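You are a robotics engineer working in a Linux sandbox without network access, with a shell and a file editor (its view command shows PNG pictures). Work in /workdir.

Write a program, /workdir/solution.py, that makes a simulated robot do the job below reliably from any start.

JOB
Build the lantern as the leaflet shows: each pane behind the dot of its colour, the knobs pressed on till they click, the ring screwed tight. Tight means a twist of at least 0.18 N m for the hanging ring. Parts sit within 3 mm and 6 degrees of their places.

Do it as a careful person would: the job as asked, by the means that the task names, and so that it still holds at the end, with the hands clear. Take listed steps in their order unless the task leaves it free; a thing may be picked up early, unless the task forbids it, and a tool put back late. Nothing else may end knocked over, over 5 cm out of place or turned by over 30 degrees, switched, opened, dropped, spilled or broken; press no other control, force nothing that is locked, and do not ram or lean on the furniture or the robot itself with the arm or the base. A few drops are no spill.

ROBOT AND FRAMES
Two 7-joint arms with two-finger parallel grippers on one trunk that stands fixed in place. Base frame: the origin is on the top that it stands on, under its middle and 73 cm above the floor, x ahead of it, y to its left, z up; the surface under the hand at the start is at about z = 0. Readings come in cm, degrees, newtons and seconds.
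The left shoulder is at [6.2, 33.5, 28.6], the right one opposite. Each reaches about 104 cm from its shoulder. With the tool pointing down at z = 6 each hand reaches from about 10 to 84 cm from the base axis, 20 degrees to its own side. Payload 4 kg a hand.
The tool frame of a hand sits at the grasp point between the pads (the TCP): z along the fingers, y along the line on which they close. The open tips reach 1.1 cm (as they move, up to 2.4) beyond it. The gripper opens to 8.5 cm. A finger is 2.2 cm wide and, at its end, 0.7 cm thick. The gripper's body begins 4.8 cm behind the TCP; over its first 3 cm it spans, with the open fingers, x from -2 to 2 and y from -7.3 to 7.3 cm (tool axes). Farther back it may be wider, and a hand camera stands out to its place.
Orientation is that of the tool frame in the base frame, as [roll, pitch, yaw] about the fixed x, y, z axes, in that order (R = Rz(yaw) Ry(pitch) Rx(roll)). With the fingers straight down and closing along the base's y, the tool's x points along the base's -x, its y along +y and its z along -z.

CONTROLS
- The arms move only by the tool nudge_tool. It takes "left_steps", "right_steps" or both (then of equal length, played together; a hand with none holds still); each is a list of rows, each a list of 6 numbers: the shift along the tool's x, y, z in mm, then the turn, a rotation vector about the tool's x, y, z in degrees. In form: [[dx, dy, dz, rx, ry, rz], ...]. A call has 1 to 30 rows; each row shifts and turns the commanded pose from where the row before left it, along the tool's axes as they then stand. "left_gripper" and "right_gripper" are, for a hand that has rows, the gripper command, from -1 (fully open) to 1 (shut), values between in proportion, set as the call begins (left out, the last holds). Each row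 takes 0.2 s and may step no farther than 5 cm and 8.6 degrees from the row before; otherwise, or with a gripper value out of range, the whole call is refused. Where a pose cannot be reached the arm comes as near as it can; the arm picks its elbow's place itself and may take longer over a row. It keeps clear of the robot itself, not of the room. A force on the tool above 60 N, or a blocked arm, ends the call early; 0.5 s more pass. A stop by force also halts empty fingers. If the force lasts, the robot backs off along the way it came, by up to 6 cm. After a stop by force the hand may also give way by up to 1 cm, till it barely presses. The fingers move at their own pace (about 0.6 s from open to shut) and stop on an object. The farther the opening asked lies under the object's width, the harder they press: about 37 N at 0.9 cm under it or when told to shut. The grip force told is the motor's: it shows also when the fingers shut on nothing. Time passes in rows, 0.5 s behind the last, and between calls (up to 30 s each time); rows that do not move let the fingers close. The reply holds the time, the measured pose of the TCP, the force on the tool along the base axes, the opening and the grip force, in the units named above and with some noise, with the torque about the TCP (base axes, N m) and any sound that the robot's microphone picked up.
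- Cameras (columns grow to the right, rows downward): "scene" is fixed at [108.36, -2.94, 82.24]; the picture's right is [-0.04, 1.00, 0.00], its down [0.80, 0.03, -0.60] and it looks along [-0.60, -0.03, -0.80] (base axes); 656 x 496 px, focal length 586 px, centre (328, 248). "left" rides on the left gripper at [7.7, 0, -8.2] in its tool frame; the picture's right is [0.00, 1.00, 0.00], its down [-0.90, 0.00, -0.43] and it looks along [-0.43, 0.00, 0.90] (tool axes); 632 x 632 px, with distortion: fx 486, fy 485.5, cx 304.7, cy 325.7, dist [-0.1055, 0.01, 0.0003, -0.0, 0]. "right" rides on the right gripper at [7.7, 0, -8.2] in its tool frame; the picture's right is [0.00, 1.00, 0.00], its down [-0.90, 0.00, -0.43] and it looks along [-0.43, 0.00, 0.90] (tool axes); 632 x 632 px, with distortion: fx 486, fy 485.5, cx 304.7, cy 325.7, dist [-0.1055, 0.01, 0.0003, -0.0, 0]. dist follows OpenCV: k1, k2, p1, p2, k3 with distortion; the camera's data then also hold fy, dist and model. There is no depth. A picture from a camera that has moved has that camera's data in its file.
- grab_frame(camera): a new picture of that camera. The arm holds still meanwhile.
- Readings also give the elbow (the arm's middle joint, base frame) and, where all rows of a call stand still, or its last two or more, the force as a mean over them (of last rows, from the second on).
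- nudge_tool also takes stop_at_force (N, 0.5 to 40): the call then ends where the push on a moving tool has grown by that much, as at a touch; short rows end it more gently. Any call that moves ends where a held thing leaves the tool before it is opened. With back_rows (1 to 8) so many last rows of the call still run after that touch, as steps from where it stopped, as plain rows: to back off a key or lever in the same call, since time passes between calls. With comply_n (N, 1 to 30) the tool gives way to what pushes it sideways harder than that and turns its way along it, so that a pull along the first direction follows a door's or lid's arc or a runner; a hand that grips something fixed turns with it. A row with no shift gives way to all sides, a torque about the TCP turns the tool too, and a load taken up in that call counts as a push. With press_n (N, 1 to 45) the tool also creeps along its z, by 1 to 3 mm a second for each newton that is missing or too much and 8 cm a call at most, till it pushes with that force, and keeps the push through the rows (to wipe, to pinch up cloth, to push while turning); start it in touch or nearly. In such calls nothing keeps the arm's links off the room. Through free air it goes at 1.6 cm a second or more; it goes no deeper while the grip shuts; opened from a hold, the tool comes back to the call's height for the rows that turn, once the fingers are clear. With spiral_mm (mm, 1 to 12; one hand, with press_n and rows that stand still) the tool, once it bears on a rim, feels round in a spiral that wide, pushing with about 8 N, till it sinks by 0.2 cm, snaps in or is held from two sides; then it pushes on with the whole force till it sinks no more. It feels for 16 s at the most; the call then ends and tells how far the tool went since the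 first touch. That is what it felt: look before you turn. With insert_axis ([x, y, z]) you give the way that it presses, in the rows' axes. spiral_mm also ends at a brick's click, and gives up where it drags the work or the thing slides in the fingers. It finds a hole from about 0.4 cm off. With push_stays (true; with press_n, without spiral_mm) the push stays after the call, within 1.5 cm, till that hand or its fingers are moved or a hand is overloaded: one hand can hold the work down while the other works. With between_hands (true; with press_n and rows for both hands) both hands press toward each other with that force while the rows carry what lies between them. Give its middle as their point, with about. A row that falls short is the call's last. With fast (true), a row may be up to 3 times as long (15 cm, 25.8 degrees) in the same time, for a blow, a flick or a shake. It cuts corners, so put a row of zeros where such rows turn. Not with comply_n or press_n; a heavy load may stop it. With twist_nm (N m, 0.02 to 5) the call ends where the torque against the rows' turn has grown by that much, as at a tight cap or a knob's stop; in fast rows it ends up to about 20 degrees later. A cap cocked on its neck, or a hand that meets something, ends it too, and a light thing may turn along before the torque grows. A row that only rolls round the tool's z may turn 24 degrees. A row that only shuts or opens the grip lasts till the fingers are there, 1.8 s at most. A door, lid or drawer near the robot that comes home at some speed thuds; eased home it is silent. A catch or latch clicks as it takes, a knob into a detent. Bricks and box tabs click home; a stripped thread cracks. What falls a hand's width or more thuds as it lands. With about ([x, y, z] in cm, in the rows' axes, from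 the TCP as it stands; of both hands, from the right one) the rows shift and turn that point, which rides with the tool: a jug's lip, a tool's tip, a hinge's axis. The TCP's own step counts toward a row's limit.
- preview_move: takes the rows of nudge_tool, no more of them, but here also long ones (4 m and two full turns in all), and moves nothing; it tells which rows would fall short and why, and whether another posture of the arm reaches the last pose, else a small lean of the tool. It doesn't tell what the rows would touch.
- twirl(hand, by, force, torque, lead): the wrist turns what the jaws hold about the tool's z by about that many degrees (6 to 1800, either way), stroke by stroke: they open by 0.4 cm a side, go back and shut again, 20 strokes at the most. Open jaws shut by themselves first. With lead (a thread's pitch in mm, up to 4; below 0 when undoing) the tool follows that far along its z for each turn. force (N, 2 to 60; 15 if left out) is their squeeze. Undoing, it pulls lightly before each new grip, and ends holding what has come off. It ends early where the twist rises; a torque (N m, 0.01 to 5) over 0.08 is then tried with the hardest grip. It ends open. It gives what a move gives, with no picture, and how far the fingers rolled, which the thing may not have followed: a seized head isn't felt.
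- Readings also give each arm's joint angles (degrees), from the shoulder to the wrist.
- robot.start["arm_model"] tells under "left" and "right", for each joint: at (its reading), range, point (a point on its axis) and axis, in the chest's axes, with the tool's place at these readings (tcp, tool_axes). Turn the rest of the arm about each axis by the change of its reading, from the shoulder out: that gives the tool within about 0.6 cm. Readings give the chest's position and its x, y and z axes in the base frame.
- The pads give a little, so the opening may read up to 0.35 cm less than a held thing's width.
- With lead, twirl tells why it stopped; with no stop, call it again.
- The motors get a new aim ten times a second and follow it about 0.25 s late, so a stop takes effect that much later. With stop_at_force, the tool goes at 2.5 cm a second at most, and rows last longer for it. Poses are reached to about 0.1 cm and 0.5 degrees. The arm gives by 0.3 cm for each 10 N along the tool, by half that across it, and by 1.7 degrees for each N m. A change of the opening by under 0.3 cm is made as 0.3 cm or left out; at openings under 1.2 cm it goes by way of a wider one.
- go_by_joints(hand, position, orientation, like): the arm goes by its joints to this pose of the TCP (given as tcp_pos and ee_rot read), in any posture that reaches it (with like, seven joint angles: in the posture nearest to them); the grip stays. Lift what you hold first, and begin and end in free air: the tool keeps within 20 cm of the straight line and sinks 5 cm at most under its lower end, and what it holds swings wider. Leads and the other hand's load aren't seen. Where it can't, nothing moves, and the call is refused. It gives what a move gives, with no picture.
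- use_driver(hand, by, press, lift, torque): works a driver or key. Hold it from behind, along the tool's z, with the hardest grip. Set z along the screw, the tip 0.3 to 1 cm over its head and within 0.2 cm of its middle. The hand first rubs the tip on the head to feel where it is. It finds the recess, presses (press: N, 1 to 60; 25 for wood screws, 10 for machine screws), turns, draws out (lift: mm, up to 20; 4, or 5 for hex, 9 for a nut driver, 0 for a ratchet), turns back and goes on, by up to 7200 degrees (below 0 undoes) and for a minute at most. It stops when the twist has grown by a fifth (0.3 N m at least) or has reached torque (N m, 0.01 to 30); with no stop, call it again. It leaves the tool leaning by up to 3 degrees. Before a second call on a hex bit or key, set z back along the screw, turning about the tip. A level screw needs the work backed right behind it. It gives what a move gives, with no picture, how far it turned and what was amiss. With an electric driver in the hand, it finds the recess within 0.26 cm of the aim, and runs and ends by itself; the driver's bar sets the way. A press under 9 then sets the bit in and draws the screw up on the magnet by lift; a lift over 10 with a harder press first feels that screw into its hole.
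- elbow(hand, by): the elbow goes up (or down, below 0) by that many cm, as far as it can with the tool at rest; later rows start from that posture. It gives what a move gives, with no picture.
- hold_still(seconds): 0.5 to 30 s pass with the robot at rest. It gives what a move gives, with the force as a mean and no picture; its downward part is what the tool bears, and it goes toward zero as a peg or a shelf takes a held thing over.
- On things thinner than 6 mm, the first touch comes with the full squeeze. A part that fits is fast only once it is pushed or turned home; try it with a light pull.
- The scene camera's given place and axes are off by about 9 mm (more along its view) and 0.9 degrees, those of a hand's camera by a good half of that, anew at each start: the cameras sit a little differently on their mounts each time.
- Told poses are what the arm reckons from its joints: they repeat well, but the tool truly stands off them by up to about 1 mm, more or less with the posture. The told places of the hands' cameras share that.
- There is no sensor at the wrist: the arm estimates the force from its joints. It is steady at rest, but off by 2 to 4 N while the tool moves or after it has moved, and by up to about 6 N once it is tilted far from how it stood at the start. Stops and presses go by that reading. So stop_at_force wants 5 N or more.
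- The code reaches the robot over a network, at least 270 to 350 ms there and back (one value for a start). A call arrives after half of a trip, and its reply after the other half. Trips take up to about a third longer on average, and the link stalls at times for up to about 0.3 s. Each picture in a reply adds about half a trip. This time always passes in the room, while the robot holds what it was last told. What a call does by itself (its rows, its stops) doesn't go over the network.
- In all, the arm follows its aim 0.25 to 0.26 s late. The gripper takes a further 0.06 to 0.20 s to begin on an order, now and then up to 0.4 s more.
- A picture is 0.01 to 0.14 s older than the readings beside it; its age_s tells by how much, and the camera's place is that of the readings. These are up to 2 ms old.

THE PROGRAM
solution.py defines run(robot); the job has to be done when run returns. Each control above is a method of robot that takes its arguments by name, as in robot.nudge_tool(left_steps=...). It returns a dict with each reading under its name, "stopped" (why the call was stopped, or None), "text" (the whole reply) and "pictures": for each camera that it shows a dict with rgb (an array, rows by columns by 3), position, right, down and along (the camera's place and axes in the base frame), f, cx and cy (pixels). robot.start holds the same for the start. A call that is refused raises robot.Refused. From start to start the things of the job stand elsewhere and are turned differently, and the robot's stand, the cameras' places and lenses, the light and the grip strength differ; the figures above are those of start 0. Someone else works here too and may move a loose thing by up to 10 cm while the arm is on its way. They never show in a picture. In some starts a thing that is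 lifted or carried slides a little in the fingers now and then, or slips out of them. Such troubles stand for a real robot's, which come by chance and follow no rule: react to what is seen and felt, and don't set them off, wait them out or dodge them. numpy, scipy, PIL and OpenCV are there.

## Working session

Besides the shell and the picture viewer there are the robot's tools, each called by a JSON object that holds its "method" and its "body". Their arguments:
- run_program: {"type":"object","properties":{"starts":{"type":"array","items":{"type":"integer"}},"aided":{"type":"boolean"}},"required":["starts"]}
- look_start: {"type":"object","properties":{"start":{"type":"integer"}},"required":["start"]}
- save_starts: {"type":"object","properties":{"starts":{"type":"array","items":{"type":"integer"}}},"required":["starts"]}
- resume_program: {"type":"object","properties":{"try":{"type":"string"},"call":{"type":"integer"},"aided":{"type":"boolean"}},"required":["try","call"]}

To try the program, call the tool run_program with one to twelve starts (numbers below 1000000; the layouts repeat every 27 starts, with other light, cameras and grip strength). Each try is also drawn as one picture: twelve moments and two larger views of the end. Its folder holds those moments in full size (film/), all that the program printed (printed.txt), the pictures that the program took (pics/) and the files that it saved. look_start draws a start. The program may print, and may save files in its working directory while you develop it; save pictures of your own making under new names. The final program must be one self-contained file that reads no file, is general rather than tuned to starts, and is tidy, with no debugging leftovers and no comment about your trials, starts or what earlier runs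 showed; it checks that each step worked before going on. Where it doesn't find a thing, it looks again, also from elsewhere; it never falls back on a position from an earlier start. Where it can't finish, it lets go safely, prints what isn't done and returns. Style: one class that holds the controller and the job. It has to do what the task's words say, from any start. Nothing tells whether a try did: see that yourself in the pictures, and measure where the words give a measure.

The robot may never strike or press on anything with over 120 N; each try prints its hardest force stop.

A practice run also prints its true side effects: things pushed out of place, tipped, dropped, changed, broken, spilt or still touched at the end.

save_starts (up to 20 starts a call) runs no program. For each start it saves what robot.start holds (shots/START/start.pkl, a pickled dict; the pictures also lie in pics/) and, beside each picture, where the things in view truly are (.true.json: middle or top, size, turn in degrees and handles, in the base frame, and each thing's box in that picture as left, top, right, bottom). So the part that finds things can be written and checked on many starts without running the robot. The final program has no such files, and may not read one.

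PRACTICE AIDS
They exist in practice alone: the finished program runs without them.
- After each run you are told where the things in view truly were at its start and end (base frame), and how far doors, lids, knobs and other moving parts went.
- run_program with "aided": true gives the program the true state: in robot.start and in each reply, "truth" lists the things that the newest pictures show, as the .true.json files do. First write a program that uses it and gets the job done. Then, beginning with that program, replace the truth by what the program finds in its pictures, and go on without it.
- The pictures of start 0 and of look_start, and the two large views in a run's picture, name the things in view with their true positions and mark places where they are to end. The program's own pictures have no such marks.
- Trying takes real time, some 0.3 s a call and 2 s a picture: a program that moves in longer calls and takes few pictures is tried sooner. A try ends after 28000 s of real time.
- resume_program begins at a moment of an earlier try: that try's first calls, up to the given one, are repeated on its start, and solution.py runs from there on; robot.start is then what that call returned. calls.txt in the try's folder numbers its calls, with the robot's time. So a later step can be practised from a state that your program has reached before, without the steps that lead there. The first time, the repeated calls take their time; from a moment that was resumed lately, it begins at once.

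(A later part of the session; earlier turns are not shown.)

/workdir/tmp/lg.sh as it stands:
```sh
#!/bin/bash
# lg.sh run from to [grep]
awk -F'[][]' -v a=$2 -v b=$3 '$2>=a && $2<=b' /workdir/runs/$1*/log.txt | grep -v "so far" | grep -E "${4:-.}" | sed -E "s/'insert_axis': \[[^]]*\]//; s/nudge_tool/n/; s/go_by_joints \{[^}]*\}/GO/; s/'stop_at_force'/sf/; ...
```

```bash
cd /workdir; sed -n 330,660p src/d_job.py
```

```text
            self.use(hand)
            self.calibrate()
        for view in views:
            view.camera = view.told @ self.mounts[view.name]
        self.holders = []
        self.parts = [SimpleNamespace(kind=place.kind, pose=None, sure=False, goal=None, seat=None, tries=0, tried=[])
                      for place in SEATS]
        for part in sorted(self.parts, key=lambda part: -len(part.kind.skin)):
            self.spot(part, views[1:], GRID)
        self.table = chart(views, self.screens())

    def search(self, part):
        """Finds a loose part: round its last place, then anywhere on the table."""
        if part.pose is not None:
            point = part.pose[:3, 3] * [1, 1, 0] + 3 * Z
            self.use(self.nearest_hands(point)[0])
            if self.spot(part, self.look_round(point, 32, 70, (0, 100, -100)), window(point, 20)):
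                return
        if not self.spot(part, self.look_over_table(), GRID):
            raise RuntimeError('it is nowhere to be seen')

    def track(self, views):
        """Finds the lantern in pictures, also if it has been moved; tells whether it shows."""
        anchor, slack = self.anchor, (1, 1, 0.1, 0.15, 0.15, 5)
        height = anchor.seat.pose[2, 3] if anchor.seat else 0.0
        pose, quality = fit(views, anchor.kind, levelled(anchor.pose, height), slack, self.screens(anchor), reach=0.5)
        if quality < SURE:
            grid = window(anchor.pose[:3, 3], 25)
            screens = [(self.load.part.kind, self.load.part.pose)] if self.load else []
            region = np.linalg.norm((grid - anchor.pose[:3, 3])[..., :2], axis=-1) < 13
            for guess in guesses(layers(views, grid, screens), grid, anchor.kind, region, (height,))[:4]:
                guess = nearest_alike(anchor.kind, guess, anchor.pose)
                motion = guess @ inverse(anchor.pose)
                along = screens + [(thing.kind, motion @ thing.pose) for thing in self.fitted() if thing is not anchor]
                guess = fit(views, anchor.kind, guess, slack, along)[0]
                found = guess, agreement(views, anchor.kind, guess, along, doubt=60)
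                pose, quality = max((pose, quality), found, key=lambda f: f[1])
        self.frame.sure = quality > 0.35
        if self.frame.sure:
            motion = pose @ inverse(anchor.pose)
            for thing in self.fitted():
                thing.pose = motion @ thing.pose
        return self.frame.sure

    def find_lantern(self):
        for side in (0, 90, -90, 180):
            if self.track(self.look_round(self.frame.pose[:3, 3] + 10 * Z, 42, 75, (side,)) or [self.look()]):
                return
        raise RuntimeError('the lantern is nowhere to be seen')

    def holding(self):
        return bool(self.load) and self.width > self.load.width - 0.18

    def check_hold(self, view):
        """Measures how the load sits in the fingers, which may have let it slide or swing."""
        part, tool = self.load.part, self.tool
        if not self.holding():
            raise RuntimeError('it has slipped out of the fingers')
        screens = self.screens(part)
        pads = tool @ shift((finger_reach(self.load.width) - 0.8) * Z)
        across, _, along = 0.05 + 0.4 * np.abs(tool[2, :3])
        firm = fit([view], part.kind, part.pose, (0.002, 0.04, 0.002, 0.25, 0.01, 0.5), screens, pads, 0.2)
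        slid = fit([view], part.kind, firm[0], (across, 0.02, along, 0.1, 2, 0.3), screens, pads)
        has_slid = slid[1] > max(firm[1] + 0.1, 0.55) and distance(slid[0], firm[0]) > 0.3
        pose, quality = slid if has_slid else firm
        if quality > 0.3:
            self.load.hold = inverse(tool) @ pose

    # ------------------------------------------------------------ planning

    def closings(self, part, way):
        """The nearly level lines along which the fingers may close on a part."""
        if way.closing is not None:
            lines = [sign * part.pose[:3, :3] @ way.closing for sign in (1, -1)]
        elif stands(part.pose):
            lines = [unit(np.cross(part.pose[:3, 2], heading(yaw))) for yaw in range(0, 360, 15)]
        else:
            lines = [sign * unit(np.cross(part.pose[:3, 2], Z)) for sign in (1, -1)]
        return [line for line in lines if abs(line[2]) < 0.5]

    def lowered(self, part, way, tool):
        """A grasp with the tips brought down to the table, or None if the pads then miss the part."""
        lowest = carry(part.pose, part.kind.corners)[:, 2].min()
        tool = raised(tool, lowest + 0.03 - carry(tool, gripper(way.width).tips)[:, 2].min())
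        contacts = carry(inverse(tool) @ part.pose, way.height * Z + np.outer([-0.4, 0.4], way.width * way.closing))
        on_pads = contacts[:, 2].max() < finger_reach(way.width) - way.cover and np.abs(contacts[:, 0]).max() < 0.8
        return tool if on_pads else None

    def grasps(self, part):
        """Ways to hold a part as it lies: (cost, grip, tool pose), the plainest first."""
        upright, axis, found = stands(part.pose), part.pose[:3, 2], []
        for rank, way in enumerate(part.kind.grips):
            if way.lying and upright:
                continue
            asides = (0, 0.55, -0.55, 0.7, -0.7) if way.low else (0, 0.4, -0.4, 0.75, -0.75)
            slants = (0, 25, -25) if way.closing is None and not upright else (0,)
            for closing, lean, slant in itertools.product(self.closings(part, way), LEANS, slants):
                at = moved(pose_of(carry(part.pose, way.height * Z), closing, -axis if upright else -Z), 0, slant * axis)
                oddness = 0.5 * rank + abs(lean) / (12 if part.kind is RING and way.low else 30) + abs(slant) / 12
                for aside, cover in itertools.product(asides, {way.cover, min(way.cover, 0.25)}):
                    tool = at @ turn(Y, lean) @ shift([-aside, 0, cover - finger_reach(way.width)])
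                    tool = self.lowered(part, way, tool) if way.low else tool
                    if tool is not None:
                        found.append((oddness + abs(aside) + 0.5 * (cover < way.cover), way, tool))
        return sorted(found, key=lambda grasp: grasp[0])

    def pick_cost(self, arm, part, way, tool, points):
        """How awkward it is to take a part with the tool at a pose; infinite if that cannot be done."""
        tips = carry(tool, gripper(way.width).tips)
        lowest = carry(part.pose, part.kind.corners)[:, 2].min()
        above = carry(inverse(part.pose), tips)[:, 2] if stands(part.pose) else tips[:, 2] - lowest
        if not way.low and above.min() < 0.05 or headroom(gripper(way.width), tool, self.table.heights) < -0.15:
            return math.inf
        wide = gripper(way.width + 1.6)
        room = min(gap(wide, pose, points) for pose in (tool, backed(tool, 2.5), backed(tool, 5), raised(tool, 4)))
        if room < 0.25 or gap(gripper(way.width + 0.4), tool, carry(part.pose, part.kind.skin)) < 0:
            return math.inf
        cost = max(strain(arm, pose) for pose in (tool, backed(tool, 5), raised(tool, 4)))
        if cost < math.inf:
            shapes = [(wide, np.eye(4)), (part.kind, inverse(tool) @ part.pose)]
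            up = self.way_up(arm, tool, self.lantern_top() + 3, shapes)
            if not up or not self.is_clear([between(*up, share) for share in (0.25, 0.5, 0.75)], shapes, points, 0.8):
                return math.inf
        repeats = sum(abs(tool[:3, 1] @ old[:3, 1]) > 0.8 and angle(tool[:3, 2], old[:3, 2]) < 10 for old in part.tried)
        return cost + float(ramp(room, 2.0, 0.0)) + 0.7 * repeats

    def stances(self, part, hold, way, goal):
        """The poses in which a held part may be put on a goal. The tool leans only so far; a ring that
        needs more is stood on the table askew, and rights itself."""
        place, approach = self.place_of(goal), hold[2, :3]
        if not stands(place):
            return [place]
        lean, rock = angle(approach, -Z), np.eye(4)
        if way.closing is Z or goal.host and lean > (8 if part.kind is RING else 95 if way.low else 50):
            return []
        if part.kind is RING and lean > 75:
            if lean > 91:
                return []
            rock = shift(0.015 * (lean - 75) * Z) @ turn(unit(np.cross(approach, -Z)), lean - 75)
        if part.kind.symmetry and goal.host is FRAME or part.kind in PANES.values():
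            return [place @ turn(Z, yaw) for yaw in range(0, 360, part.kind.symmetry)]
        return [place @ turn(Z, yaw - bearing(hold[1, :3])) @ rock for yaw in np.arange(0, 360, 22.5)]

    def placing(self, arm, part, hold, way, goals):
        """The best of the goals for a held part: (cost, goal, part's pose), or None."""
        points, wide, best = self.obstacles(part), gripper(way.width + 0.7), None
        leeway = 0.12 if self.load else 0.0
        for goal in goals:
            for pose in self.stances(part, hold, way, goal):
                tool = raised(pose, way.early * bool(goal.host)) @ inverse(hold)
                height = headroom(gripper(way.width), tool, self.table.heights)
                if height < -0.3 - leeway:
                    continue
                room = min(gap(wide, at, points) for at in (tool, raised(tool, 2), raised(tool, 5), backed(tool, 3)))
                cost = goal.toll + ramp(room, 1.5, 0.0) + ramp(height, 0.0, -0.3) + ((180 - tilt(tool)) / 70) ** 2
                if room > 0.08 - leeway and cost < (best[0] if best else math.inf):
                    hover = raised(pose @ inverse(hold), self.hover_height(goal))
                    cost += max(strain(arm, at) for at in (tool, hover, backed(tool, 3)))
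                    if cost < math.inf and goal.host and part.kind is RING:
                        cost += abs(arm.spin * solve(arm, tool)[6] + WOUND) / 60
                    if cost < (best[0] if best else math.inf):
                        best = cost, goal, pose
        return best

    def place_of(self, goal):
        """The base-frame pose of a seat in the lantern, or of a spot on the table."""
        if goal.host is None:
            return goal.pose
        host = self.fitted(goal.host)[0]
        return host.pose @ (inverse(host.seat.pose) if host.seat else np.eye(4)) @ goal.pose

    def hover_height(self, goal):
        return max(goal.depth + 2, self.lantern_top() + 1.2 - goal.pose[2, 3]) if goal.host else 5.0

    def plan(self, part, goals, hand):
        """The plainest way for a hand to take a part so that it can be put on one of the goals, or None."""
        arm, points, placings, best = self.arms[hand], self.obstacles(part), {}, None
        for cost, way, tool in self.grasps(part):
            if best and cost > max(best.plain, best.cost - 0.6):
                break
            hold = inverse(tool) @ part.pose
            key = id(way), (hold[:3, 0 if part.kind.symmetry or not stands(goals[0].pose) else 2:].round(1) + 0).tobytes()
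            off_axis = part.kind is RING and goals[0].host and abs(hold[0, 3]) > 0.1
            if placings.get(key, True) is None or off_axis or not self.stances(part, hold, way, goals[0]):
                continue
            plain, cost = cost, cost + self.pick_cost(arm, part, way, tool, points)
            if cost < (best.cost if best else math.inf):
                if key not in placings:
                    placings[key] = self.placing(arm, part, hold, way, goals)
                if placings[key] and cost + placings[key][0] < (best.cost if best else math.inf):
                    best = SimpleNamespace(plain=plain, cost=cost + placings[key][0], hand=hand, way=way, hold=hold,
                                           goals=goals)
        return best

    def choose(self, part, seats):
        """A plan that takes a part to a seat, or else stands it up, or else lays it within easier reach;
        or None. A plan that has failed three times gives way to the next."""
        hands, is_pane = self.nearest_hands(part.pose[:3, 3]), part.kind in PANES.values()
        options = [(seats, hand) for hand in hands]
        for upright in [True] * (not is_pane) + [False] * (not stands(part.pose)):
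            options += [(self.free_spots(hand, part.kind, part.pose, upright), hand) for hand in hands]
        poses = [part.pose] + [part.pose @ UPSIDE_DOWN] * (is_pane and not stands(part.pose))
        worn_out = len(part.tried) // 3
        for (goals, hand), part.pose in itertools.product(options, poses):
            if plan := goals and self.plan(part, goals, hand):
                if not worn_out:
                    return plan
                worn_out -= 1
        return None

    def ways_out(self, part):
        """The directions in which a part is free to slide, first those that lead to open table in easy reach."""
        points, found = self.obstacles(part), []
        for along in map(heading, range(0, 360, 15)):
            path = [moved(part.pose, step * along) for step in np.linspace(0, SHOVE, 5)]
            rooms = [min(gap(part.kind, pose, points), headroom(part.kind, pose, self.table.heights)) for pose in path]
            corners = carry(path[-1], part.kind.corners)
            if min(rooms) > rooms[0] - 0.25 and self.table.top[cells(corners + 3 * along)].all():
                room = np.linalg.norm(points[:, None, :2] - corners[:, :2], axis=-1).min()
                reach = min(np.linalg.norm((corners.mean(axis=0) - arm.shoulder)[:2]) for arm in self.arms.values())
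                found.append((0.2 * abs(reach - 50) - min(room, 7), along))
        return [along for _, along in sorted(found, key=lambda way: way[0])]

    def pushers(self, part, along):
        """The ways to set the shut fingers behind a part and push it: (cost, hand, tool pose)."""
        points, corners, found = self.obstacles(part), carry(part.pose, part.kind.corners), []
        middle = corners.mean(axis=0)
        start = middle - (1.8 + np.max((middle - corners) @ along)) * along
        for hand, yaw, lean in itertools.product(HANDS, range(0, 360, 45), (0, 20, -20, 40, -40)):
            tool = backed(pose_of(start, heading(bearing(along) + yaw), -Z) @ turn(Y, lean), finger_reach(0))
            tool = raised(tool, corners[:, 2].min() + 0.12 - carry(tool, gripper(0).tips)[:, 2].min())
            path = [moved(tool, step * along) for step in np.linspace(0, SHOVE + 1.8, 4)]
            if min(gap(gripper(0), pose, points) for pose in path) > 0.3:
                cost = self.pick_cost(self.arms[hand], part, FINGER_TIP, tool, points) + strain(self.arms[hand], path[-1])
                found += [(cost + abs(lean) / 30 + 0.5 * bool(yaw % 180), hand, tool)] * (cost < math.inf)
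        return found

    def free_spots(self, hand, kind, origin, upright):
        """Goals on bare table within easy reach of a hand: for a part to stand, or to lie as it did at
        its origin, but turned so that the hand can come at it aslant from its top."""
        free, arm, points = self.table.bare.copy(), self.arms[hand], self.obstacles()
        free[cells(points)] = False
        free[(GRID[..., 0] < 18) | (np.abs(GRID[..., 1]) > 50)] = False
        room = ndimage.distance_transform_edt(free) * CELL
        reach = np.linalg.norm(GRID[..., :2] - arm.shoulder[:2], axis=-1)
        size = np.linalg.norm(np.ptp(kind.corners, axis=0)[:2 if upright else 3]) / 2
        merit = np.minimum(room, size + 7) - 0.2 * np.abs(reach - 52) - 100 * (room < size + 1)
        merit -= 0.05 * np.linalg.norm(GRID - origin[:3, 3], axis=-1)

        def awkwardness(pose):
            top = heading(bearing(pose[:3, 2]))
            tool = pose_of(pose[:3, 3] + 3 * Z, np.cross(Z, top), -top - Z)
            tool = tool @ turn(Z, 180) @ turn(Y, 30) if kind is RING else tool
            return min(strain(arm, tool) + 3 * ramp(gap(gripper(4), tool, points), 1.5, 0), 3)

        goals = []
        for _ in range(7 if upright else 3):
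            point = GRID[np.unravel_index(np.argmax(merit), merit.shape)]
            if merit.max() < -50:
                break
            merit[np.linalg.norm(GRID - point, axis=-1) < 10] = -200
            for pose in [np.eye(4)] if upright else spun(origin, 360, 30):
                corners = carry(pose, kind.corners)
                pose = moved(pose, point - [*corners.mean(axis=0)[:2], corners[:, 2].min()])
                goals.append(seat(None, kind, pose, toll=0.05 * len(goals) if upright else awkwardness(pose)))
        return goals

    # ------------------------------------------------------------ handling

    def refine(self, part, views):
        """Corrects a loose part's pose from pictures, the last of which has to show it still there."""
        if views:
            pose, quality = fit_at_rest(views, part.kind, part.pose, self.screens(part))
            latest = agreement(views[-1:], part.kind, pose, with_holder(part.kind, pose, self.screens(part)), 0.2)
            if min(quality, latest) < 0.4 or distance(pose, part.pose) > 1.5:
                part.sure = False
                raise RuntimeError('it is not where it was seen before')
            part.pose = nearest_alike(part.kind, pose, part.pose)
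        return part.pose

    def take(self, part, plan):
        """Grasps a part after two more looks at it, and lifts it."""
        way, tool = plan.way, part.pose @ inverse(plan.hold)
        part.tried.append(tool)
        self.use(plan.hand)
        self.jaws(OPEN)
        across = [bearing(sign * tool[:3, 1]) for sign in (1, -1)]
        middle = carry(part.pose, part.kind.corners.mean(axis=0))
        views = self.look_at(middle, 30, (55, 65, 75)[part.tries % 3], across, part)
        tool = self.refine(part, views) @ inverse(plan.hold)
        self.travel(backed(tool, 5), width=way.width + 1.6)
        tool = self.refine(part, views + [self.look()]) @ inverse(plan.hold)
        self.move(backed(tool, 2.5), guarded=True)
        if trouble := self.grasp(way, tool):
            self.jaws(way.width + 1.6)
            self.move(backed(self.aimed, 3))
            raise RuntimeError(trouble)
        hold = inverse(self.tool) @ part.pose
        hold[1, 3] -= carry(hold, way.height * Z)[1]
        self.load = SimpleNamespace(part=part, hold=hold, way=way, width=self.width, origin=part.pose)
        self.move(moved(self.aimed, 3 * (part.pose[:3, 2] if stands(part.pose) else Z)), guarded=True)

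    def grasp(self, way, tool):
        """Brings the fingers round a part and shuts them; returns what went wrong, if anything did."""
        if self.feel(tool) or way.low and self.feel(raised(tool, -0.6), pace=0.1):
            if (tool[:3, 3] - self.tool[:3, 3]) @ tool[:3, 2] > 0.3:
                return 'the fingers met something'
            self.move(raised(self.aimed, 0.03 + finger_reach(way.width) - finger_reach(self.width)))
        self.jaws(way.width - 1.0)
        return None if max(way.width - 0.5, 0.12) < self.width < way.width + 0.35 else 'the fingers missed it'

    def shove(self, part):
        """Pushes a part that cannot be grasped where it lies a little way, with the shut finger tips."""
        part.sure, part.tried = False, []
        if part.kind.holder and stands(part.pose):
            raise RuntimeError('it cannot be grasped')
        for along in self.ways_out(part):
            if pushers := self.pushers(part, along):
                _, hand, tool = min(pushers, key=lambda pusher: pusher[0])
                self.use(hand)
                self.travel(backed(tool, 2.5), width=0)
                if self.feel(tool, pace=0.25):
                    self.move(raised(self.aimed, 0.15))
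                self.feel(moved(self.aimed, (SHOVE + 1.8) * along), 9)
                self.move(moved(self.aimed, 3 * Z - along))
                part.pose = moved(part.pose, SHOVE * along)
                return
        raise RuntimeError('it can neither be grasped nor pushed')

    def release(self):
        """Opens the fingers a little and draws the hand back."""
```

```bash
cd /workdir; sed -n 660,960p src/d_job.py
```

```text
        """Opens the fingers a little and draws the hand back."""
        part, width = self.load.part, self.load.width
        part.pose, self.load = self.tool @ self.load.hold, None
        self.jaws(max(width + 0.7, 1.3))
        self.move(backed(self.aimed, 3))

    def set_down(self, goals):
        """Puts the load on a spot of the table."""
        part = self.load.part
        best = self.placing(self.arm, part, self.load.hold, self.load.way, goals)
        if not best:
            raise RuntimeError('there is no room to put it down')
        (_, goal, pose), part.goal = best, None
        self.travel(raised(pose @ inverse(self.load.hold), goal.depth + 1))
        self.check_hold(self.look())
        tool = pose @ inverse(self.load.hold)
        self.move(raised(tool, goal.depth + 0.3), guarded=True)
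        self.slide_on(goal, tool)
        self.release()
        part.pose = settled(RING, pose) if part.kind is RING else pose

    def lookout(self, hover):
        """A pose near one over the lantern from which the camera sees the lantern past the load."""
        poses = [moved(hover, height * Z - back * hover[:3, 0] * [1, 1, 0])
                 for height in (4, 9, 14) for back in (6, 3, 9, 0, -1.5, -3, 1.5)]
        return max([pose for pose in poses if strain(self.arm, pose) < math.inf] + [hover],
                   key=lambda pose: min(self.shown(self.anchor, pose), 0.3))

    def aim(self, goals):
        """Brings the load just over one of the seats; returns the tool's pose on that seat."""
        part = self.load.part
        for _ in range(4):
            best = self.placing(self.arm, part, self.load.hold, self.load.way, goals)
            if not best:
                raise RuntimeError('its seat cannot be reached')
            _, goal, pose = best
            part.goal, self.clicked = goal, False
            spin, before = inverse(self.place_of(goal)) @ pose, self.frame.pose
            hover = raised(pose @ inverse(self.load.hold), self.hover_height(goal))
            views = []
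            self.travel(self.lookout(hover))
            for height in (goal.depth + 1.0, goal.depth + 0.3):
                views.append(self.look())
                self.check_hold(views[-1])
                if not self.track(views):
                    self.find_lantern()
                    break
                if distance(before, self.frame.pose) > 1.5 or angle(before[:3, 0], self.frame.pose[:3, 0]) > 5:
                    break
                tool = self.place_of(goal) @ spin @ inverse(self.load.hold)
                if len(views) == 1:
                    self.move(raised(tool, self.hover_height(goal)), guarded=True)
                self.move(raised(tool, height), guarded=True)
            else:
                return tool
        raise RuntimeError('the lantern does not stay put')

    def slide_on(self, goal, tool):
        """Lowers the load onto its seat, feeling round if it lands on a rim; returns how far it stays above it."""
        end = goal.host and self.load.way.early or -0.4
        self.feel(raised(tool, end), pace=0.25 if goal.depth < 5 else 0.45)
        if (self.tool - tool)[2, 3] > min(goal.caught, goal.depth - 0.13) and self.holding():
            self.press(8, spiral_mm=3)
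            self.aimed = self.tool
            self.feel(raised(self.aimed, (tool - self.aimed)[2, 3] + end), pace=0.25)
        if not self.holding():
            raise RuntimeError('it has slipped out of the fingers')
        return (self.tool - tool)[2, 3]

    def press(self, force, rows=(STILL,) * 5, **options):
        """Presses straight down with a force while rows play; returns why they stopped early, if they did."""
        return self.play(list(rows), press_n=force, insert_axis=(-self.tool[2, :3]).tolist(), **options)

    def lift_off(self):
        """Takes the hand up from what it has pressed on, which lets it find its commanded pose again."""
        self.play(rows_between(self.tool, raised(self.tool, 5), 2.0))
        self.aimed = self.tool

    # ------------------------------------------------------------ fastening

    def push_home(self, part, forces):
        """Presses on a part's top with the shut finger tips, harder and harder until it clicks."""
        top, points = carry(part.pose, part.kind.corners[:, 2].max() * Z), self.obstacles(part)
        options, travel = [], max(0.0, (part.pose - self.place_of(part.goal))[2, 3]) + 0.4
        for hand, yaw, lean in itertools.product(HANDS, range(0, 360, 30), (0, 10, -10, 20, -20)):
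            tool = backed(pose_of(top, heading(yaw), -Z) @ turn(Y, lean), finger_reach(0))
            room = gap(gripper(0), raised(tool, -travel), points)
            if room > 0.1:
                cost = max(strain(self.arms[hand], raised(tool, height)) for height in (0, 6)) + abs(lean) / 15
                swing = angle(tool[:3, 0], self.tool[:3, 0]) / 200 if hand == self.hand else 1.5
                options.append((cost + swing + float(ramp(room, 1.5, 0.0)), hand, tool))
        cost, hand, tool = min(options, key=lambda option: option[0], default=(math.inf, None, None))
        if cost == math.inf:
            raise RuntimeError('its top cannot be reached')
        self.use(hand)
        self.travel(raised(tool, 2), width=0)
        self.feel(raised(tool, -travel), pace=0.25)
        for force in forces:
            self.press_straight(force)
        self.lift_off()

    def press_straight(self, force):
        """Presses down until something clicks. The arm bends under the load, so the hand steps aside from
        whatever pushes it sideways."""
        rows = [STILL] * 4
        for _ in range(5):
            if not self.clicked:
                self.press(force, rows)
                aside = heading(bearing(self.reading[f'{self.hand}_ft_force'])) @ self.tool[:3, :3]
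                rows = [(1.5 * aside).tolist() + STILL[3:]] + [STILL] * 3

    def twist_borne(self):
        """Turns the ring on by small steps; returns by how much the torque drops when the jaws let it go."""
        def torque():
            self.call('hold_still', seconds=0.5)
            return self.reading[f'{self.hand}_wrist_torque'][2]

        self.jaws(4.0)
        slack = torque()
        self.jaws(0)
        for _ in range(6):
            self.press(6, rolls(2.5, 2.5))
            if (loaded := torque()) > slack + 0.36:
                break
        self.jaws(4.0)
        return loaded - torque()

    def screw_tight(self):
        """Screws the held ring down, half a turn at a time, until it bears the twist asked for."""
        part, hold, level = self.load.part, self.load.hold, self.tool[2, 3]
        self.load = None
        self.press(6, rolls(WOUND - self.arm.spin * self.joints[6], 6), twist_nm=0.8)
        for _ in range(30):
            if self.arm.spin * self.joints[6] > WOUND - 20:
                level -= 0.05
                self.jaws(4.0)
                self.play([[0, 0, -10 * max(0.0, level - 0.6 - self.tool[2, 3]), 0, 0, 0]] + rolls(-180, 15))
            self.jaws(0)
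            if self.width < 0.3:
                self.jaws(4.0)
                self.lift_off()
                raise RuntimeError('it has not caught the thread')
            stopped = self.press(6, rolls(WOUND - self.arm.spin * self.joints[6], 6.5), twist_nm=0.4)
            if stopped and self.twist_borne() > 0.24 and self.twist_borne() > 0.24:
                break
        else:
            self.doubts.append('the ring did not get tight')
        part.pose = self.tool @ hold
        self.jaws(4.0)
        self.lift_off()

    def sits(self, part, views):
        """Finds a part on or over its seat, if it shows there; tells whether it sits right. It takes more
        than one picture to tell how high it is."""
        self.track(views or [self.look()])
        place = shift(self.place_of(part.goal)[:3, 3]) @ turn(Z, bearing(part.pose[:3, 0]))
        heights = np.arange(0, part.goal.depth + 0.3, 0.6) if len(views) > 1 else [0]
        slack = (0.3, 0.3, 0.5, 5, 5, 5) if len(views) > 1 else (0.2, 0.2, 0.05, 2, 2, 3)
        pose, quality = max((fit(views, part.kind, raised(place, height), slack, self.screens(part), reach=0.4)
                             for height in heights if views), key=lambda found: found[1], default=(None, 0.0))
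        part.sure = quality > 0.35
        if part.sure:
            part.pose = pose
        return part.sure and distance(pose, place) < 0.35 and tilt(pose) < 6

    def inspect(self, part):
        """Looks from several sides whether a part sits on its seat."""
        top = self.place_of(part.goal)[:3, 3] + part.kind.corners[:, 2].max() * Z
        return self.sits(part, self.look_round(top, 27, 50, (60, -60), part))

    def secure(self, part, felt_home):
        """Checks a part that was let go on its seat, and presses it home where that is needed."""
        sits = felt_home and self.sits(part, [self.look()]) or self.inspect(part)
        if part.sure and part.kind is KNOB:
            for _ in range(2):
                if not self.clicked:
                    self.push_home(part, (24, 34, 44))
                    sits = self.clicked or self.inspect(part)
            self.doubts += ['a knob did not click'] * (sits and not self.clicked)
        elif part.sure and not sits and part.kind in (CANDLE, *PANES.values()):
            self.push_home(part, (18,))
            sits = self.inspect(part)
        place = self.place_of(part.goal)
        if not sits and part.sure and part.kind in (CANDLE, KNOB, RING) and distance(part.pose, place) < 0.6:
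            self.doubts.append(f'the {part.kind.name} may not be quite home')
        elif not sits:
            part.goal = None
            raise RuntimeError('it does not sit right')
        part.seat, part.pose = part.goal, levelled(part.pose, place[2, 3])
        if not part.kind.symmetry:
            part.pose = nearest_alike(part.kind, part.pose, place)

    # ------------------------------------------------------------ the steps

    def deliver(self, part, seats):
        """Takes a part to one of the seats and lets it go there, or moves it so that the next try can;
        tells whether it was felt to go all the way down."""
        if not part.sure:
            self.search(part)
        plan = self.choose(part, seats)
        if not plan:
            self.shove(part)
            return False
        self.take(part, plan)
        if plan.goals is not seats:
            self.set_down(plan.goals)
            part.tried = []
            return False
        for _ in range(4):
            tool = self.aim(seats)
            short = self.slide_on(part.goal, tool)
            if short < part.goal.caught:
                if part.kind is RING:
                    self.screw_tight()
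                else:
                    self.release()
                return short < 0.35 or part.kind in (KNOB, RING)
            self.move(raised(self.aimed, 2))
        raise RuntimeError('it does not go onto its seat')

    def install(self, part, step):
        """One try at fitting a part; one that was last over its seat is looked for there."""
        self.update_floor()
        if not self.frame.sure:
            self.find_lantern()
        felt_home = not part.goal and self.deliver(part, self.seats_for(part, step))
        if part.goal:
            self.secure(part, felt_home)

    def let_go(self):
        """Leaves the fingers empty: a part that is still in them is put back, or on a free spot."""
        for _ in range(3):
            if not self.holding():
                break
            kind, origin = self.load.part.kind, self.load.origin
            spots = [] if kind in PANES.values() and stands(origin) else self.free_spots(
                self.hand, kind, origin, stands(origin))
            self.attempt(kind.name, self.set_down, [seat(None, kind, origin)] + spots)
        if self.holding():
            self.feel(raised(self.aimed, -60), pace=1.0)
            self.load.part.sure = False
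            self.release()
        elif self.load:
            part = self.load.part
            part.pose, part.sure, self.load = self.tool @ self.load.hold, False, None
            if part.goal and np.linalg.norm((part.pose - self.place_of(part.goal))[:2, 3]) > 2.5:
                part.goal = None

    def seats_for(self, part, step):
        taken = [id(other.goal) for other in self.parts if other is not part]
        return [place for place in SEATS if place.step == step and place.kind is part.kind and id(place) not in taken]

    def turn_of(self, part):
        """The order within a step: parts that lie go first, then the nearest; troublesome ones wait."""
        if part.pose is None:
            return True, part.tries // 3, True, math.inf
        reach = min(np.linalg.norm(arm.shoulder - part.pose[:3, 3]) for arm in self.arms.values())
        return not part.goal, part.tries // 3, stands(part.pose), reach

    def attempt(self, subject, action, *arguments):
        """Carries out an action; tells whether it ran to its end, and prints why if it did not."""
        try:
            action(*arguments)
        except TROUBLES as trouble:
            print(f'{subject}: {trouble}')
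            return False
        return True

    def build(self):
        """Fits the parts step by step, as far as that can be done."""
        for step in sorted({place.step for place in SEATS}):
            while waiting := [part for part in self.parts if not part.seat and self.seats_for(part, step)]:
                part = min(waiting, key=self.turn_of)
                part.tries += 1
                if part.tries > ATTEMPTS:
                    return
                if not self.attempt(part.kind.name, self.install, part, step):
                    self.attempt('letting go', self.let_go)

    def run(self):
        if any(self.attempt('survey', self.survey) for _ in range(3)):
            self.build()
        self.attempt('standing back', self.park)
        missing = [part.kind.name for part in self.parts if not part.seat] if self.parts else ['all parts']
        for doubt in self.doubts:
            print(f'Not sure: {doubt}.')
        print(f'Not fitted: {", ".join(missing)}.' if missing else 'All parts are fitted.')


def run(robot):
    LanternBuilder(robot).run()
```

```bash
cd /workdir; cat src/a_geometry.py
```

```text
"""Builds the stained-glass lantern of the leaflet with a two-armed robot.

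Every part is described by a few convex pieces. Their outlines are fitted to the pictures of the
hand cameras to find the part on the table, in the fingers and on its seat; the same pieces keep the
hands clear of the room. Lengths are in cm, angles in degrees, poses are 4 x 4 matrices.
"""
import functools
import itertools
import math
from types import SimpleNamespace

import cv2
import numpy as np
from scipy import ndimage
from scipy.spatial import ConvexHull
from scipy.spatial.transform import Rotation

X, Y, Z = np.eye(3)
HANDS = ('left', 'right')
OTHER = {'left': 'right', 'right': 'left'}


# ---------------------------------------------------------------- poses

def shift(offset):
    pose = np.eye(4)
    pose[:3, 3] = offset
    return pose


def turn(axis, degrees=1.0):
    """Rotation by the vector axis * degrees."""
    pose = np.eye(4)
    pose[:3, :3] = cv2.Rodrigues(np.asarray(axis, float) * math.radians(degrees))[0]
    return pose


def pose_of(origin, y, z):
    """The pose at origin with this z axis and a y axis as near to y as can be."""
    z = unit(z)
    y = unit(y - z * (z @ y))
    pose = shift(origin)
    pose[:3, :3] = np.column_stack([np.cross(y, z), y, z])
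    return pose


def moved(pose, offset, rotation=(0, 0, 0)):
    """The pose, shifted and turned about its own origin, both along the base axes."""
    result = turn(rotation) @ pose
    result[:3, 3] = pose[:3, 3] + offset
    return result


def inverse(pose):
    return np.linalg.inv(pose)


def carry(pose, points):
    return np.asarray(points, float) @ pose[:3, :3].T + pose[:3, 3]


def difference(start, goal):
    """Shift and rotation vector from one pose to another, along the base axes."""
    rotation = np.degrees(cv2.Rodrigues(goal[:3, :3] @ start[:3, :3].T)[0][:, 0])
    return goal[:3, 3] - start[:3, 3], rotation


def distance(a, b):
    return float(np.linalg.norm(a[:3, 3] - b[:3, 3]))


def unit(vector):
    return np.asarray(vector, float) / np.linalg.norm(vector)


def heading(degrees):
    return np.array([math.cos(math.radians(degrees)), math.sin(math.radians(degrees)), 0.0])


def bearing(vector):
    return math.degrees(math.atan2(vector[1], vector[0]))


def angle(a, b):
    return math.degrees(math.acos(np.clip(unit(a) @ unit(b), -1, 1)))


def tilt(pose):
    return angle(pose[:3, 2], Z)


def levelled(pose, height):
    """The pose, set upright at this height."""
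    return shift([*pose[:2, 3], height]) @ turn(Z, bearing(pose[:3, 0]))


def between(start, goal, share):
    offset, rotation = difference(start, goal)
    return moved(start, offset * share, rotation * share)


# ---------------------------------------------------------------- shapes

def circle(radius, height, sides=24):
    return np.array([radius * heading(360 * i / sides) + height * Z for i in range(sides)])


def lathe(*profile, sides=24):
    """A convex solid of revolution from (radius, height) pairs."""
    return np.vstack([circle(radius, height, sides) for radius, height in profile])


def box(xs, ys, zs):
    return np.array(list(itertools.product(xs, ys, zs)), float)


def around(points, count, first=0.0):
    """Copies of a piece, spread evenly round the z axis."""
    return [carry(turn(Z, first + 360 * i / count), points) for i in range(count)]


def hoop(section, count):
    """Convex segments of a ring about z whose cross-section is given as (radius, height) pairs."""
    half = 180 / count
    stretch = 1 + math.radians(half) ** 2 / 3
    return around([r * stretch * heading(a) + h * Z for r, h in section for a in (-half, half)], count)


def solid(pieces):
    """The faces of convex pieces: rows of outward normal and offset, and each piece's first row."""
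    faces = [np.unique(ConvexHull(piece).equations.round(4), axis=0) for piece in pieces]
    return np.vstack(faces), np.cumsum([0] + [len(f) for f in faces[:-1]])


def depth_outside(body, points):
    """About how far each point lies outside a solid; below zero within it."""
    faces, firsts = body
    return np.maximum.reduceat(points @ faces[:, :3].T + faces[:, 3], firsts, axis=1).min(axis=1)


def behind(body, eye, points):
    """Which points a solid hides from the eye."""
    faces, firsts = body
    start = faces[:, :3] @ eye + faces[:, 3]
    rate = (points - eye) @ faces[:, :3].T + 1e-9
    crossing = -start / rate
    enters = np.maximum.reduceat(np.where(rate < 0, crossing, 0), firsts, axis=1)
    leaves = np.minimum.reduceat(np.where(rate > 0, crossing, 0.99), firsts, axis=1)
    return (enters < np.minimum(leaves, 0.99)).any(axis=1)


def skin(pieces, spacing=0.9):
    """Points that cover the surface of convex pieces."""
    points = []
    for piece in pieces:
        for a, b, c in piece[ConvexHull(piece).simplices]:
            n = math.ceil(max(np.linalg.norm([b - a, c - a, c - b], axis=1)) / spacing)
            i, j = np.nonzero(np.add.outer(np.arange(n + 1), np.arange(n + 1)) <= n)
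            points.append(a + np.outer(i, b - a) / n + np.outer(j, c - a) / n)
    points = np.vstack(points)
    return points[np.unique(np.round(points / (0.6 * spacing)), axis=0, return_index=True)[1]]


def shape(bulk, spacing=0.9):
    """Something that hides and obstructs, made of convex pieces."""
    return SimpleNamespace(bulk=bulk, corners=np.vstack(bulk), body=solid(bulk), skin=skin(bulk, spacing))


def model(name, looks, bulk, core, rests, opaque=False, holder=None, spacing=0.9, **details):
    """A kind of thing.

    looks: (material, convex piece) pairs whose outline is looked for; bulk: its coarse shape, which
    hides some of that outline if opaque; core: (material, point) pairs that a search tests; rests:
    the poses it may lie in; holder: the shape of what it may stand in.
    """
    ends = np.cumsum([0] + [len(piece) for _, piece in looks])
    return SimpleNamespace(
        name=name, points=np.vstack([piece for _, piece in looks]), core=core, rests=rests, opaque=opaque,
        holder=holder,
        pieces=[(material, a, b) for (material, _), a, b in zip(looks, ends, ends[1:])],
        **vars(shape(bulk, spacing)), **details)


def made_of(material, pieces):
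    return [(material, np.asarray(piece, float)) for piece in pieces]


def spun(pose, span, step):
    return [turn(Z, yaw) @ pose for yaw in np.arange(0, span, step)]


def on_side(height, slope=0.0):
    """Poses of a thing that lies on its side with its origin at this height."""
    return spun(shift(height * Z) @ turn(X, 90 + slope), 360, 20)


def along_axis(*heights):
    return [height * Z for height in heights]


def grip(height, closing, width, cover, lying=False, low=False, early=0.0):
    """A way to hold a part.

    height: where on its axis; closing: along which of its axes (None: any way across); width: how wide
    it is there; cover: how far the finger tips pass that point; lying: it only serves for a part that
    lies; low: the tips go right down to the table; early: how high over its seat the part is let go.
    """
    return SimpleNamespace(height=height, closing=closing, width=width, cover=cover, lying=lying or low, low=low,
                           early=early)


UPRIGHT = [np.eye(4)]
BOARD = 0.8
FLOOR, POST_TOP, COLLAR, EAVES, PIN_TOP = 1.8, 12.6, 13.8, 13.88, 15.2
PIN_CIRCLE, DOT_CIRCLE, GROOVE = 8.1, 7.7, 6.13
COLOURS = ('red', 'gold', 'green', 'blue')
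PEG = lathe((0.38, FLOOR), (0.38, 3.3), (0.28, 3.4), sides=12)
PINS = (around(lathe((0.6, 13.4), (0.6, COLLAR), sides=12) + PIN_CIRCLE * X, 4, 45)
        + around(lathe((0.22, COLLAR), (0.22, 15.05), (0.14, PIN_TOP), sides=8) + PIN_CIRCLE * X, 4, 45))
DOTS = list(zip(COLOURS * 2, around(circle(0.63, FLOOR + 0.05, 16) + DOT_CIRCLE * X, 8, 22.5)))
FRAME = model(
    'frame', DOTS + made_of('gold', PINS + [PEG]),
    [lathe((9.4, 0), (9.4, FLOOR), sides=8)]
    + around(box((5.95, 7.05), (-0.8, 0.8), (FLOOR, POST_TOP)), 8)
    + around(lathe((0.35, FLOOR), (0.35, 13.4), (0.2, PIN_TOP), sides=4) + PIN_CIRCLE * X, 4, 45),
    [(colour, dot.mean(axis=0)) for colour, dot in DOTS] + made_of('gold', around([PIN_CIRCLE, 0, COLLAR], 4, 45)),
    spun(np.eye(4), 180, 3), opaque=True, symmetry=180)

CANDLESTICK = model(
    'candlestick',
    made_of('gold', [lathe((1.9, 0), (1.9, 0.4)), lathe((0.88, 0.4), (0.88, 1.8), (0.55, 2.6)),
                     lathe((0.55, 2.6), (0.85, 3.45), (0.55, 4.3)), lathe((0.55, 4.3), (1.0, 4.8)),
                     lathe((1.9, 4.8), (1.9, 5.2)), lathe((1.33, 5.2), (1.33, 7.5))]),
    [lathe((1.9, 0), (1.9, 0.4), sides=8), lathe((0.85, 0.4), (0.85, 4.8), sides=6),
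     lathe((1.9, 4.8), (1.9, 5.2), sides=8), lathe((1.33, 5.2), (1.33, 7.5), sides=8)],
    made_of('gold', [*along_axis(1, 2, 3.5, 5, 6, 7), *circle(1.3, 0.3, 6), *circle(1.3, 5, 6), *circle(0.8, 7, 6)]),
    UPRIGHT + on_side(1.9), symmetry=0,
    grips=[grip(6.85, None, 2.66, 1.2), grip(2.9, None, 1.75, 0.9)])

PAN = model(
    'drip pan', made_of('steel', hoop([(2.8, 1.1), (2.45, 1.1), (1.42, 0.25)], 20)),
    [lathe((2.8, 0), (2.8, 1.1), sides=10)], made_of('steel', circle(2.1, 0.7, 12)),
    UPRIGHT, symmetry=0, grips=[grip(0.65, None, 5.6, 0.45)])

CANDLE = model(
    'candle', made_of('wax', [lathe((1.0, 0), (1.0, 4.65))]),
    [lathe((1.0, 0), (1.0, 5.0), sides=8)],
    made_of('wax', [*circle(0.5, 1.4, 3), *circle(0.5, 2.5, 3), *circle(0.5, 3.5, 3), *circle(0.5, 4.5, 3)]),
    UPRIGHT + on_side(1.0), holder=shape([lathe((1.6, 0), (1.6, 1.3), sides=8)]), symmetry=0,
    grips=[grip(3.9, None, 2.0, 0.8), grip(2.5, None, 2.0, 0.8)])

HOLDER = shape([box((-2.9, 2.9), (-1.0, 1.0), (0, 2.0))])
SHEET = box((-2.2, 2.2), (-0.15, 0.15), (0, 12))
UPSIDE_DOWN = shift(12 * Z) @ turn(X, 180)
PANES = {colour: model(
    f'{colour} pane'.replace('gold', 'yellow'), made_of(colour, [SHEET]), [SHEET],
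    made_of(colour, box((-1.7, 0, 1.7), (0,), (3, 6, 9, 10.5, 11.6))),
    spun(np.eye(4), 180, 10) + on_side(0.15), holder=HOLDER, symmetry=180,
    grips=[grip(11.0, Y, 0.3, 0.8)] + [grip(10.8, X, 4.4, 0.1, low=True, early=early) for early in (4.5, 6.5)])
    for colour in COLOURS}

STAR = [shift([4.39, 0, 1.7]) @ turn(Y, 42) @ turn(Z, 45 * i) for i in range(4)]
STARS = [piece for pose in STAR
         for piece in around(carry(pose, [0.85 * X, 0.41 * Y, -0.85 * X, -0.41 * Y]), 8, 22.5)]
STUD = lathe((0.29, 6.2), (0.29, 8.25), (0.2, 8.4), sides=12)
SHELL = [lathe((7.35, 0), (7.35, 0.3), sides=8), lathe((6.1, 0.3), (2.3, 3.4), sides=8),
         lathe((2.6, 3.4), (2.6, 3.8), sides=8)]
ROOF = model(
    'roof', made_of('gold', STARS + [STUD]) + made_of('steel', SHELL + [lathe((1.55, 3.8), (1.55, 6.2))] + around(
        lathe((0.9, 0), (0.9, 0.3), sides=16) + PIN_CIRCLE * X, 4, 45)),
    SHELL + [lathe((1.55, 3.8), (1.55, 6.2), sides=8), lathe((0.3, 6.2), (0.3, 8.4), sides=4)]
    + around(lathe((0.9, 0), (0.9, 0.3), sides=6) + PIN_CIRCLE * X, 4, 45),
    made_of('gold', around([4.39, 0, 1.7], 8, 22.5) + along_axis(7.3))
    + made_of('steel', around([6.3, 0, 0.3], 8, 22.5) + around([8.6, 0, 0.3], 4, 45) + around([7.6, 0, 0.3], 4, 45)),
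    spun(np.eye(4), 90, 5), opaque=True, spacing=0.5, symmetry=90, grips=[grip(5.2, None, 3.1, 1.0)])

KNOB = model(
    'knob', made_of('gold', [lathe((0.75, 0), (0.75, 1.2), (0.6, 1.6), (0.33, 1.95), (0.05, 2.15))]),
    [lathe((0.75, 0), (0.75, 1.3), (0.2, 2.1), sides=6)],
    made_of('gold', [*circle(0.5, 0.3, 4), *circle(0.5, 1.1, 4), *along_axis(1.8)]),
    UPRIGHT + on_side(0.75), symmetry=0,
    grips=[grip(height, None, 1.5, 0.55, early=0.25) for height in (0.95, 1.15)]
    + [grip(1.07, Z, 2.15, 0.55, lying=True)])

TOOTH = [[r, y, 1.0] for r in (1.75, 2.05) for y in (-0.42, 0.42)] + [[1.75, 0, 1.7], [2.05, 0, 1.7]]
CROWN = model(
    'crown', made_of('gold', hoop([(1.65, 0), (2.12, 0), (2.12, 1), (1.65, 1)], 16) + around(TOOTH, 12)),
    hoop([(1.65, 0), (2.0, 0), (2.0, 1.5), (1.65, 1.5)], 8), made_of('gold', circle(1.9, 0.8, 12)),
    spun(np.eye(4), 30, 10), symmetry=0, grips=[grip(0.65, None, 4.24, 0.45)])

HOOD = model(
    'smoke hood', made_of('copper', [lathe((2.6, 0), (2.6, 0.6), (0.35, 1.2))]),
    [lathe((2.6, 0), (2.6, 0.6), (0.4, 1.2), sides=10)], made_of('copper', [*circle(2.1, 0.6, 8), *circle(1, 0.8, 4)]),
    UPRIGHT, symmetry=0, grips=[grip(0.4, None, 5.2, 0.28)])

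NUT = (0.88, 0), (0.88, 1.05), (0.45, 1.5)
LOOP = shift(2.7 * Z) @ turn(X, 90)
RING = model(
    'ring', made_of('gold', [lathe(*NUT)] + [
        carry(LOOP, piece) for piece in hoop([(1.2 + x, y) for x, y, _ in circle(0.28, 0, 8)], 12)]),
    [lathe(*NUT, sides=8), carry(LOOP, lathe((1.46, -0.22), (1.46, 0.22), sides=8))],
    made_of('gold', [*circle(0.5, 0.3, 4), *circle(0.5, 1.0, 4), *carry(LOOP, circle(1.2, 0, 10))]),
    spun(np.eye(4), 180, 20) + on_side(1.06, 11), symmetry=180,
    grips=[grip(3.1, Y, 0.55, 1.0), grip(2.7, X, 2.92, 0.07, low=True)])


def nearest_alike(kind, pose, reference):
    """Of the poses in which a thing looks the same, the one that is turned least from a reference."""
    spin = bearing(reference[:3, 0] @ pose[:3, :3])
    return pose @ turn(Z, kind.symmetry * round(spin / kind.symmetry) if kind.symmetry else spin)


def seat(step, kind, pose, host=None, depth=2.0, caught=0.8, toll=0.0):
    """A place for a part: the leaflet's step, what goes there, its pose in the frame, onto what it
    slides, from how high, from which height on it can no longer fall off, and what speaks against it."""
    return SimpleNamespace(step=step, kind=kind, pose=pose, host=host, depth=depth, caught=caught, toll=toll)


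SEATS = [
    seat(2, CANDLESTICK, shift(FLOOR * Z), FRAME, 1.6, 0.8),
    seat(3, PAN, shift((FLOOR + 5.25) * Z), CANDLESTICK, 2.25, 1.4),
    seat(4, CANDLE, shift((FLOOR + 6.0) * Z), CANDLESTICK, 1.5, 0.9),
    *[seat(5, PANES[colour], turn(Z, 22.5 + 45 * i) @ shift([GROOVE, 0, FLOOR]) @ turn(Z, 90), FRAME,
           POST_TOP - FLOOR, 7.0) for i, colour in enumerate(COLOURS * 2)],
    seat(6, ROOF, shift(EAVES * Z), FRAME, PIN_TOP - EAVES, 0.65),
    *[seat(7, KNOB, shift(PIN_CIRCLE * heading(45 + 90 * i) + (EAVES + 0.3) * Z), FRAME, 1.05, 0.7) for i in range(4)],
    seat(8, CROWN, shift((EAVES + 3.8) * Z), ROOF, 2.4, 1.4),
    seat(9, HOOD, shift((EAVES + 6.2) * Z), ROOF, 2.2, 1.3),
    seat(10, RING, shift((EAVES + 7.45) * Z), ROOF, 1.0, 1.3)]
```

```bash
cd /workdir; for r in 68 72; do echo == $r; W=150 tmp/lg.sh 019_start$r 0 5000 'PRINT' | head -70; done
```

```text
== 68
[79] PRINT candlestick: TEST DROP from (34.73 13.14 9.62 tilt 0.0 yaw 0.8 ax -164)
[124] PRINT drip pan: TEST DROP from (40.32 21.27 8.61 tilt 0.0 yaw -5.1 ax -32)
[143] PRINT drip pan: a move was cut short: stopped in row 4 (left hand): the held thing left the tool; the commanded pose is now the measured one
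[187] PRINT candle: TEST DROP from (28.47 8.17 10.83 tilt 0.0 yaw 1.2 ax -90)
[339] PRINT yellow pane: TEST DROP from (67.31 -28.73 13.31 tilt 0.1 yaw 136.9 ax 47)
[385] PRINT yellow pane: it is nowhere to be seen
[491] PRINT yellow pane: TEST DROP from (73.98 -18.88 12.93 tilt 0.0 yaw 137.1 ax -139)
[582] PRINT yellow pane: there is no room to put it down
[674] PRINT FAILED yellow pane
[690] PRINT roof: TEST DROP from (13.85 18.61 8.60 tilt 0.0 yaw 25.3 ax 59)
[709] PRINT roof: a move was cut short: stopped in row 7 (left hand): the held thing left the tool; the commanded pose is now the measured one
[757] PRINT roof: it does not sit right
[784] PRINT knob: it is not where it was seen before
[845] PRINT knob: it is not where it was seen before
[895] PRINT knob: it is not where it was seen before
[907] PRINT knob: it can neither be grasped nor pushed
[919] PRINT knob: it can neither be grasped nor pushed
[924] PRINT knob: it is not where it was seen before
[955] PRINT knob: it can neither be grasped nor pushed
[1050] PRINT knob: TEST DROP from (64.88 -3.15 9.14 tilt 90.0 yaw 139.5 ax 50)
[1135] PRINT knob: it can neither be grasped nor pushed
[1149] PRINT knob: it can neither be grasped nor pushed
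[1163] PRINT knob: it can neither be grasped nor pushed
[1175] PRINT knob: it can neither be grasped nor pushed
[1187] PRINT knob: it can neither be grasped nor pushed
[1199] PRINT knob: it can neither be grasped nor pushed
[1238] PRINT knob: a move was cut short: stopped in row 14 (right hand): the held thing left the tool; the commanded pose is now the measured one
[1238] PRINT FAILED knob
[1252] PRINT knob: it can neither be grasped nor pushed
[1266] PRINT knob: it can neither be grasped nor pushed
[1266] PRINT FAILED knob
[1278] PRINT knob: it can neither be grasped nor pushed
[1290] PRINT knob: it can neither be grasped nor pushed
[1290] PRINT FAILED knob
[1334] PRINT smoke hood: TEST DROP from (26.09 31.00 8.58 tilt 2.0 yaw 1.2 ax -4)
[1385] PRINT ring: the fingers met something
[1402] PRINT ring: the fingers missed it
[1407] PRINT ring: it is not where it was seen before
[1438] PRINT ring: TEST DROP from (21.10 4.54 14.32 tilt 101.0 yaw 94.6 ax 5)
[1468] PRINT ring: the fingers missed it
[1483] PRINT ring: a move was cut short: stopped in row 1 (right hand): the held thing left the tool; the commanded pose is now the measured one
[1514] PRINT ring: the fingers missed it
[1521] PRINT FAILED ring
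[1523] PRINT Not fitted: yellow pane knob knob knob ring.
== 72
[79] PRINT candlestick: TEST DROP from (32.79 16.05 11.59 tilt 0.0 yaw 3.2 ax -153)
[163] PRINT drip pan: a move was cut short: stopped in row 3 (left hand): the held thing left the tool; the commanded pose is now the measured one
[184] PRINT drip pan: TEST DROP from (40.88 20.22 11.56 tilt 0.0 yaw -1.6 ax 69)
[228] PRINT candle: TEST DROP from (28.10 11.31 8.57 tilt 0.0 yaw -0.6 ax -98)
[369] PRINT red pane: TEST DROP from (65.38 -18.01 13.35 tilt 0.0 yaw 131.3 ax -113)
[414] PRINT red pane: it cannot be grasped
[456] PRINT red pane: it is nowhere to be seen
[468] PRINT green pane: the fingers met something
[481] PRINT green pane: the fingers missed it
[495] PRINT green pane: TEST DROP from (68.14 -10.92 12.39 tilt 0.4 yaw 133.2 ax -137)
[512] PRINT blue pane: TEST DROP from (72.89 -24.81 9.40 tilt 0.1 yaw 131.2 ax -139)
[589] PRINT red pane: it can neither be grasped nor pushed
[614] PRINT red pane: the fingers missed it
[614] PRINT red pane: it can neither be grasped nor pushed
[662] PRINT green pane: it is not where it was seen before
[702] PRINT green pane: the lantern does not stay put
[741] PRINT green pane: the lantern does not stay put
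[779] PRINT green pane: the lantern does not stay put
[780] PRINT green pane: a swing was cut short: stopped (left hand): the held thing left the tool; the commanded pose is now the measured one
[780] PRINT FAILED green pane
[817] PRINT red pane: a move was cut short: stopped in row 5 (right hand): the force on the tool changed by as much as was asked; the commanded pose n
[821] PRINT red pane: a move was cut short: stopped in row 5 (right hand): the held thing left the tool; the commanded pose is now the measured one
[821] PRINT FAILED red pane
[838] PRINT roof: TEST DROP from (14.96 18.16 7.91 tilt 0.1 yaw -1.6 ax -117)
[877] PRINT knob: it is not where it was seen before
[952] PRINT knob: it can neither be grasped nor pushed
[958] PRINT knob: it is not where it was seen before
[988] PRINT knob: TEST DROP from (86.92 -30.21 13.67 tilt 90.0 yaw -102.8 ax 167)
[1005] PRINT knob: it can neither be grasped nor pushed
[1011] PRINT knob: it is not where it was seen before
[1076] PRINT knob: the fingers met something
[1086] PRINT knob: it is not where it was seen before
[1092] PRINT knob: it is not where it was seen before
[1142] PRINT knob: it is nowhere to be seen
[1192] PRINT knob: it can neither be grasped nor pushed
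[1214] PRINT knob: it is not where it was seen before
[1269] PRINT knob: it has slipped out of the fingers
[1282] PRINT knob: it can neither be grasped nor pushed
[1294] PRINT knob: it can neither be grasped nor pushed
[1306] PRINT knob: it can neither be grasped nor pushed
[1344] PRINT knob: it can neither be grasped nor pushed
[1382] PRINT knob: it can neither be grasped nor pushed
[1420] PRINT knob: it can neither be grasped nor pushed
[1442] PRINT knob: it is not where it was seen before
[1455] PRINT knob: it can neither be grasped nor pushed
[1474] PRINT knob: it is not where it was seen before
[1534] PRINT knob: it is not where it was seen before
[1573] PRINT knob: it has slipped out of the fingers
[1573] PRINT FAILED knob
[1574] PRINT knob: a move was cut short: stopped in row 5 (left hand): the held thing left the tool; the commanded pose is now the measured one
[1587] PRINT knob: it can neither be grasped nor pushed
[1587] PRINT FAILED knob
[1626] PRINT knob: it can neither be grasped nor pushed
[1664] PRINT knob: it can neither be grasped nor pushed
[1664] PRINT FAILED knob
[1714] PRINT knob: it can neither be grasped nor pushed
[1734] PRINT knob: a move was cut short: stopped in row 14 (right hand): the force on the tool changed by as much as was asked; the commanded pose now
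[1734] PRINT FAILED knob
[1752] PRINT crown: TEST DROP from (31.83 24.42 9.05 tilt 0.0 yaw 6.5 ax -41)
[1780] PRINT crown: a swing was cut short: stopped (left hand): the held thing left the tool; the commanded pose is now the measured one
[1780] PRINT crown: there is no free way for the arm
[1780] PRINT crown: there is no free way for the arm
[1780] PRINT crown: there is no free way for the arm
[1780] PRINT crown: there is no free way for the arm
[1780] PRINT crown: there is no free way for the arm
[1780] PRINT crown: there is no free way for the arm
[1780] PRINT FAILED crown
[1780] PRINT smoke hood: there is no free way for the arm
[1780] PRINT smoke hood: there is no free way for the arm
[1780] PRINT smoke hood: there is no free way for the arm
```

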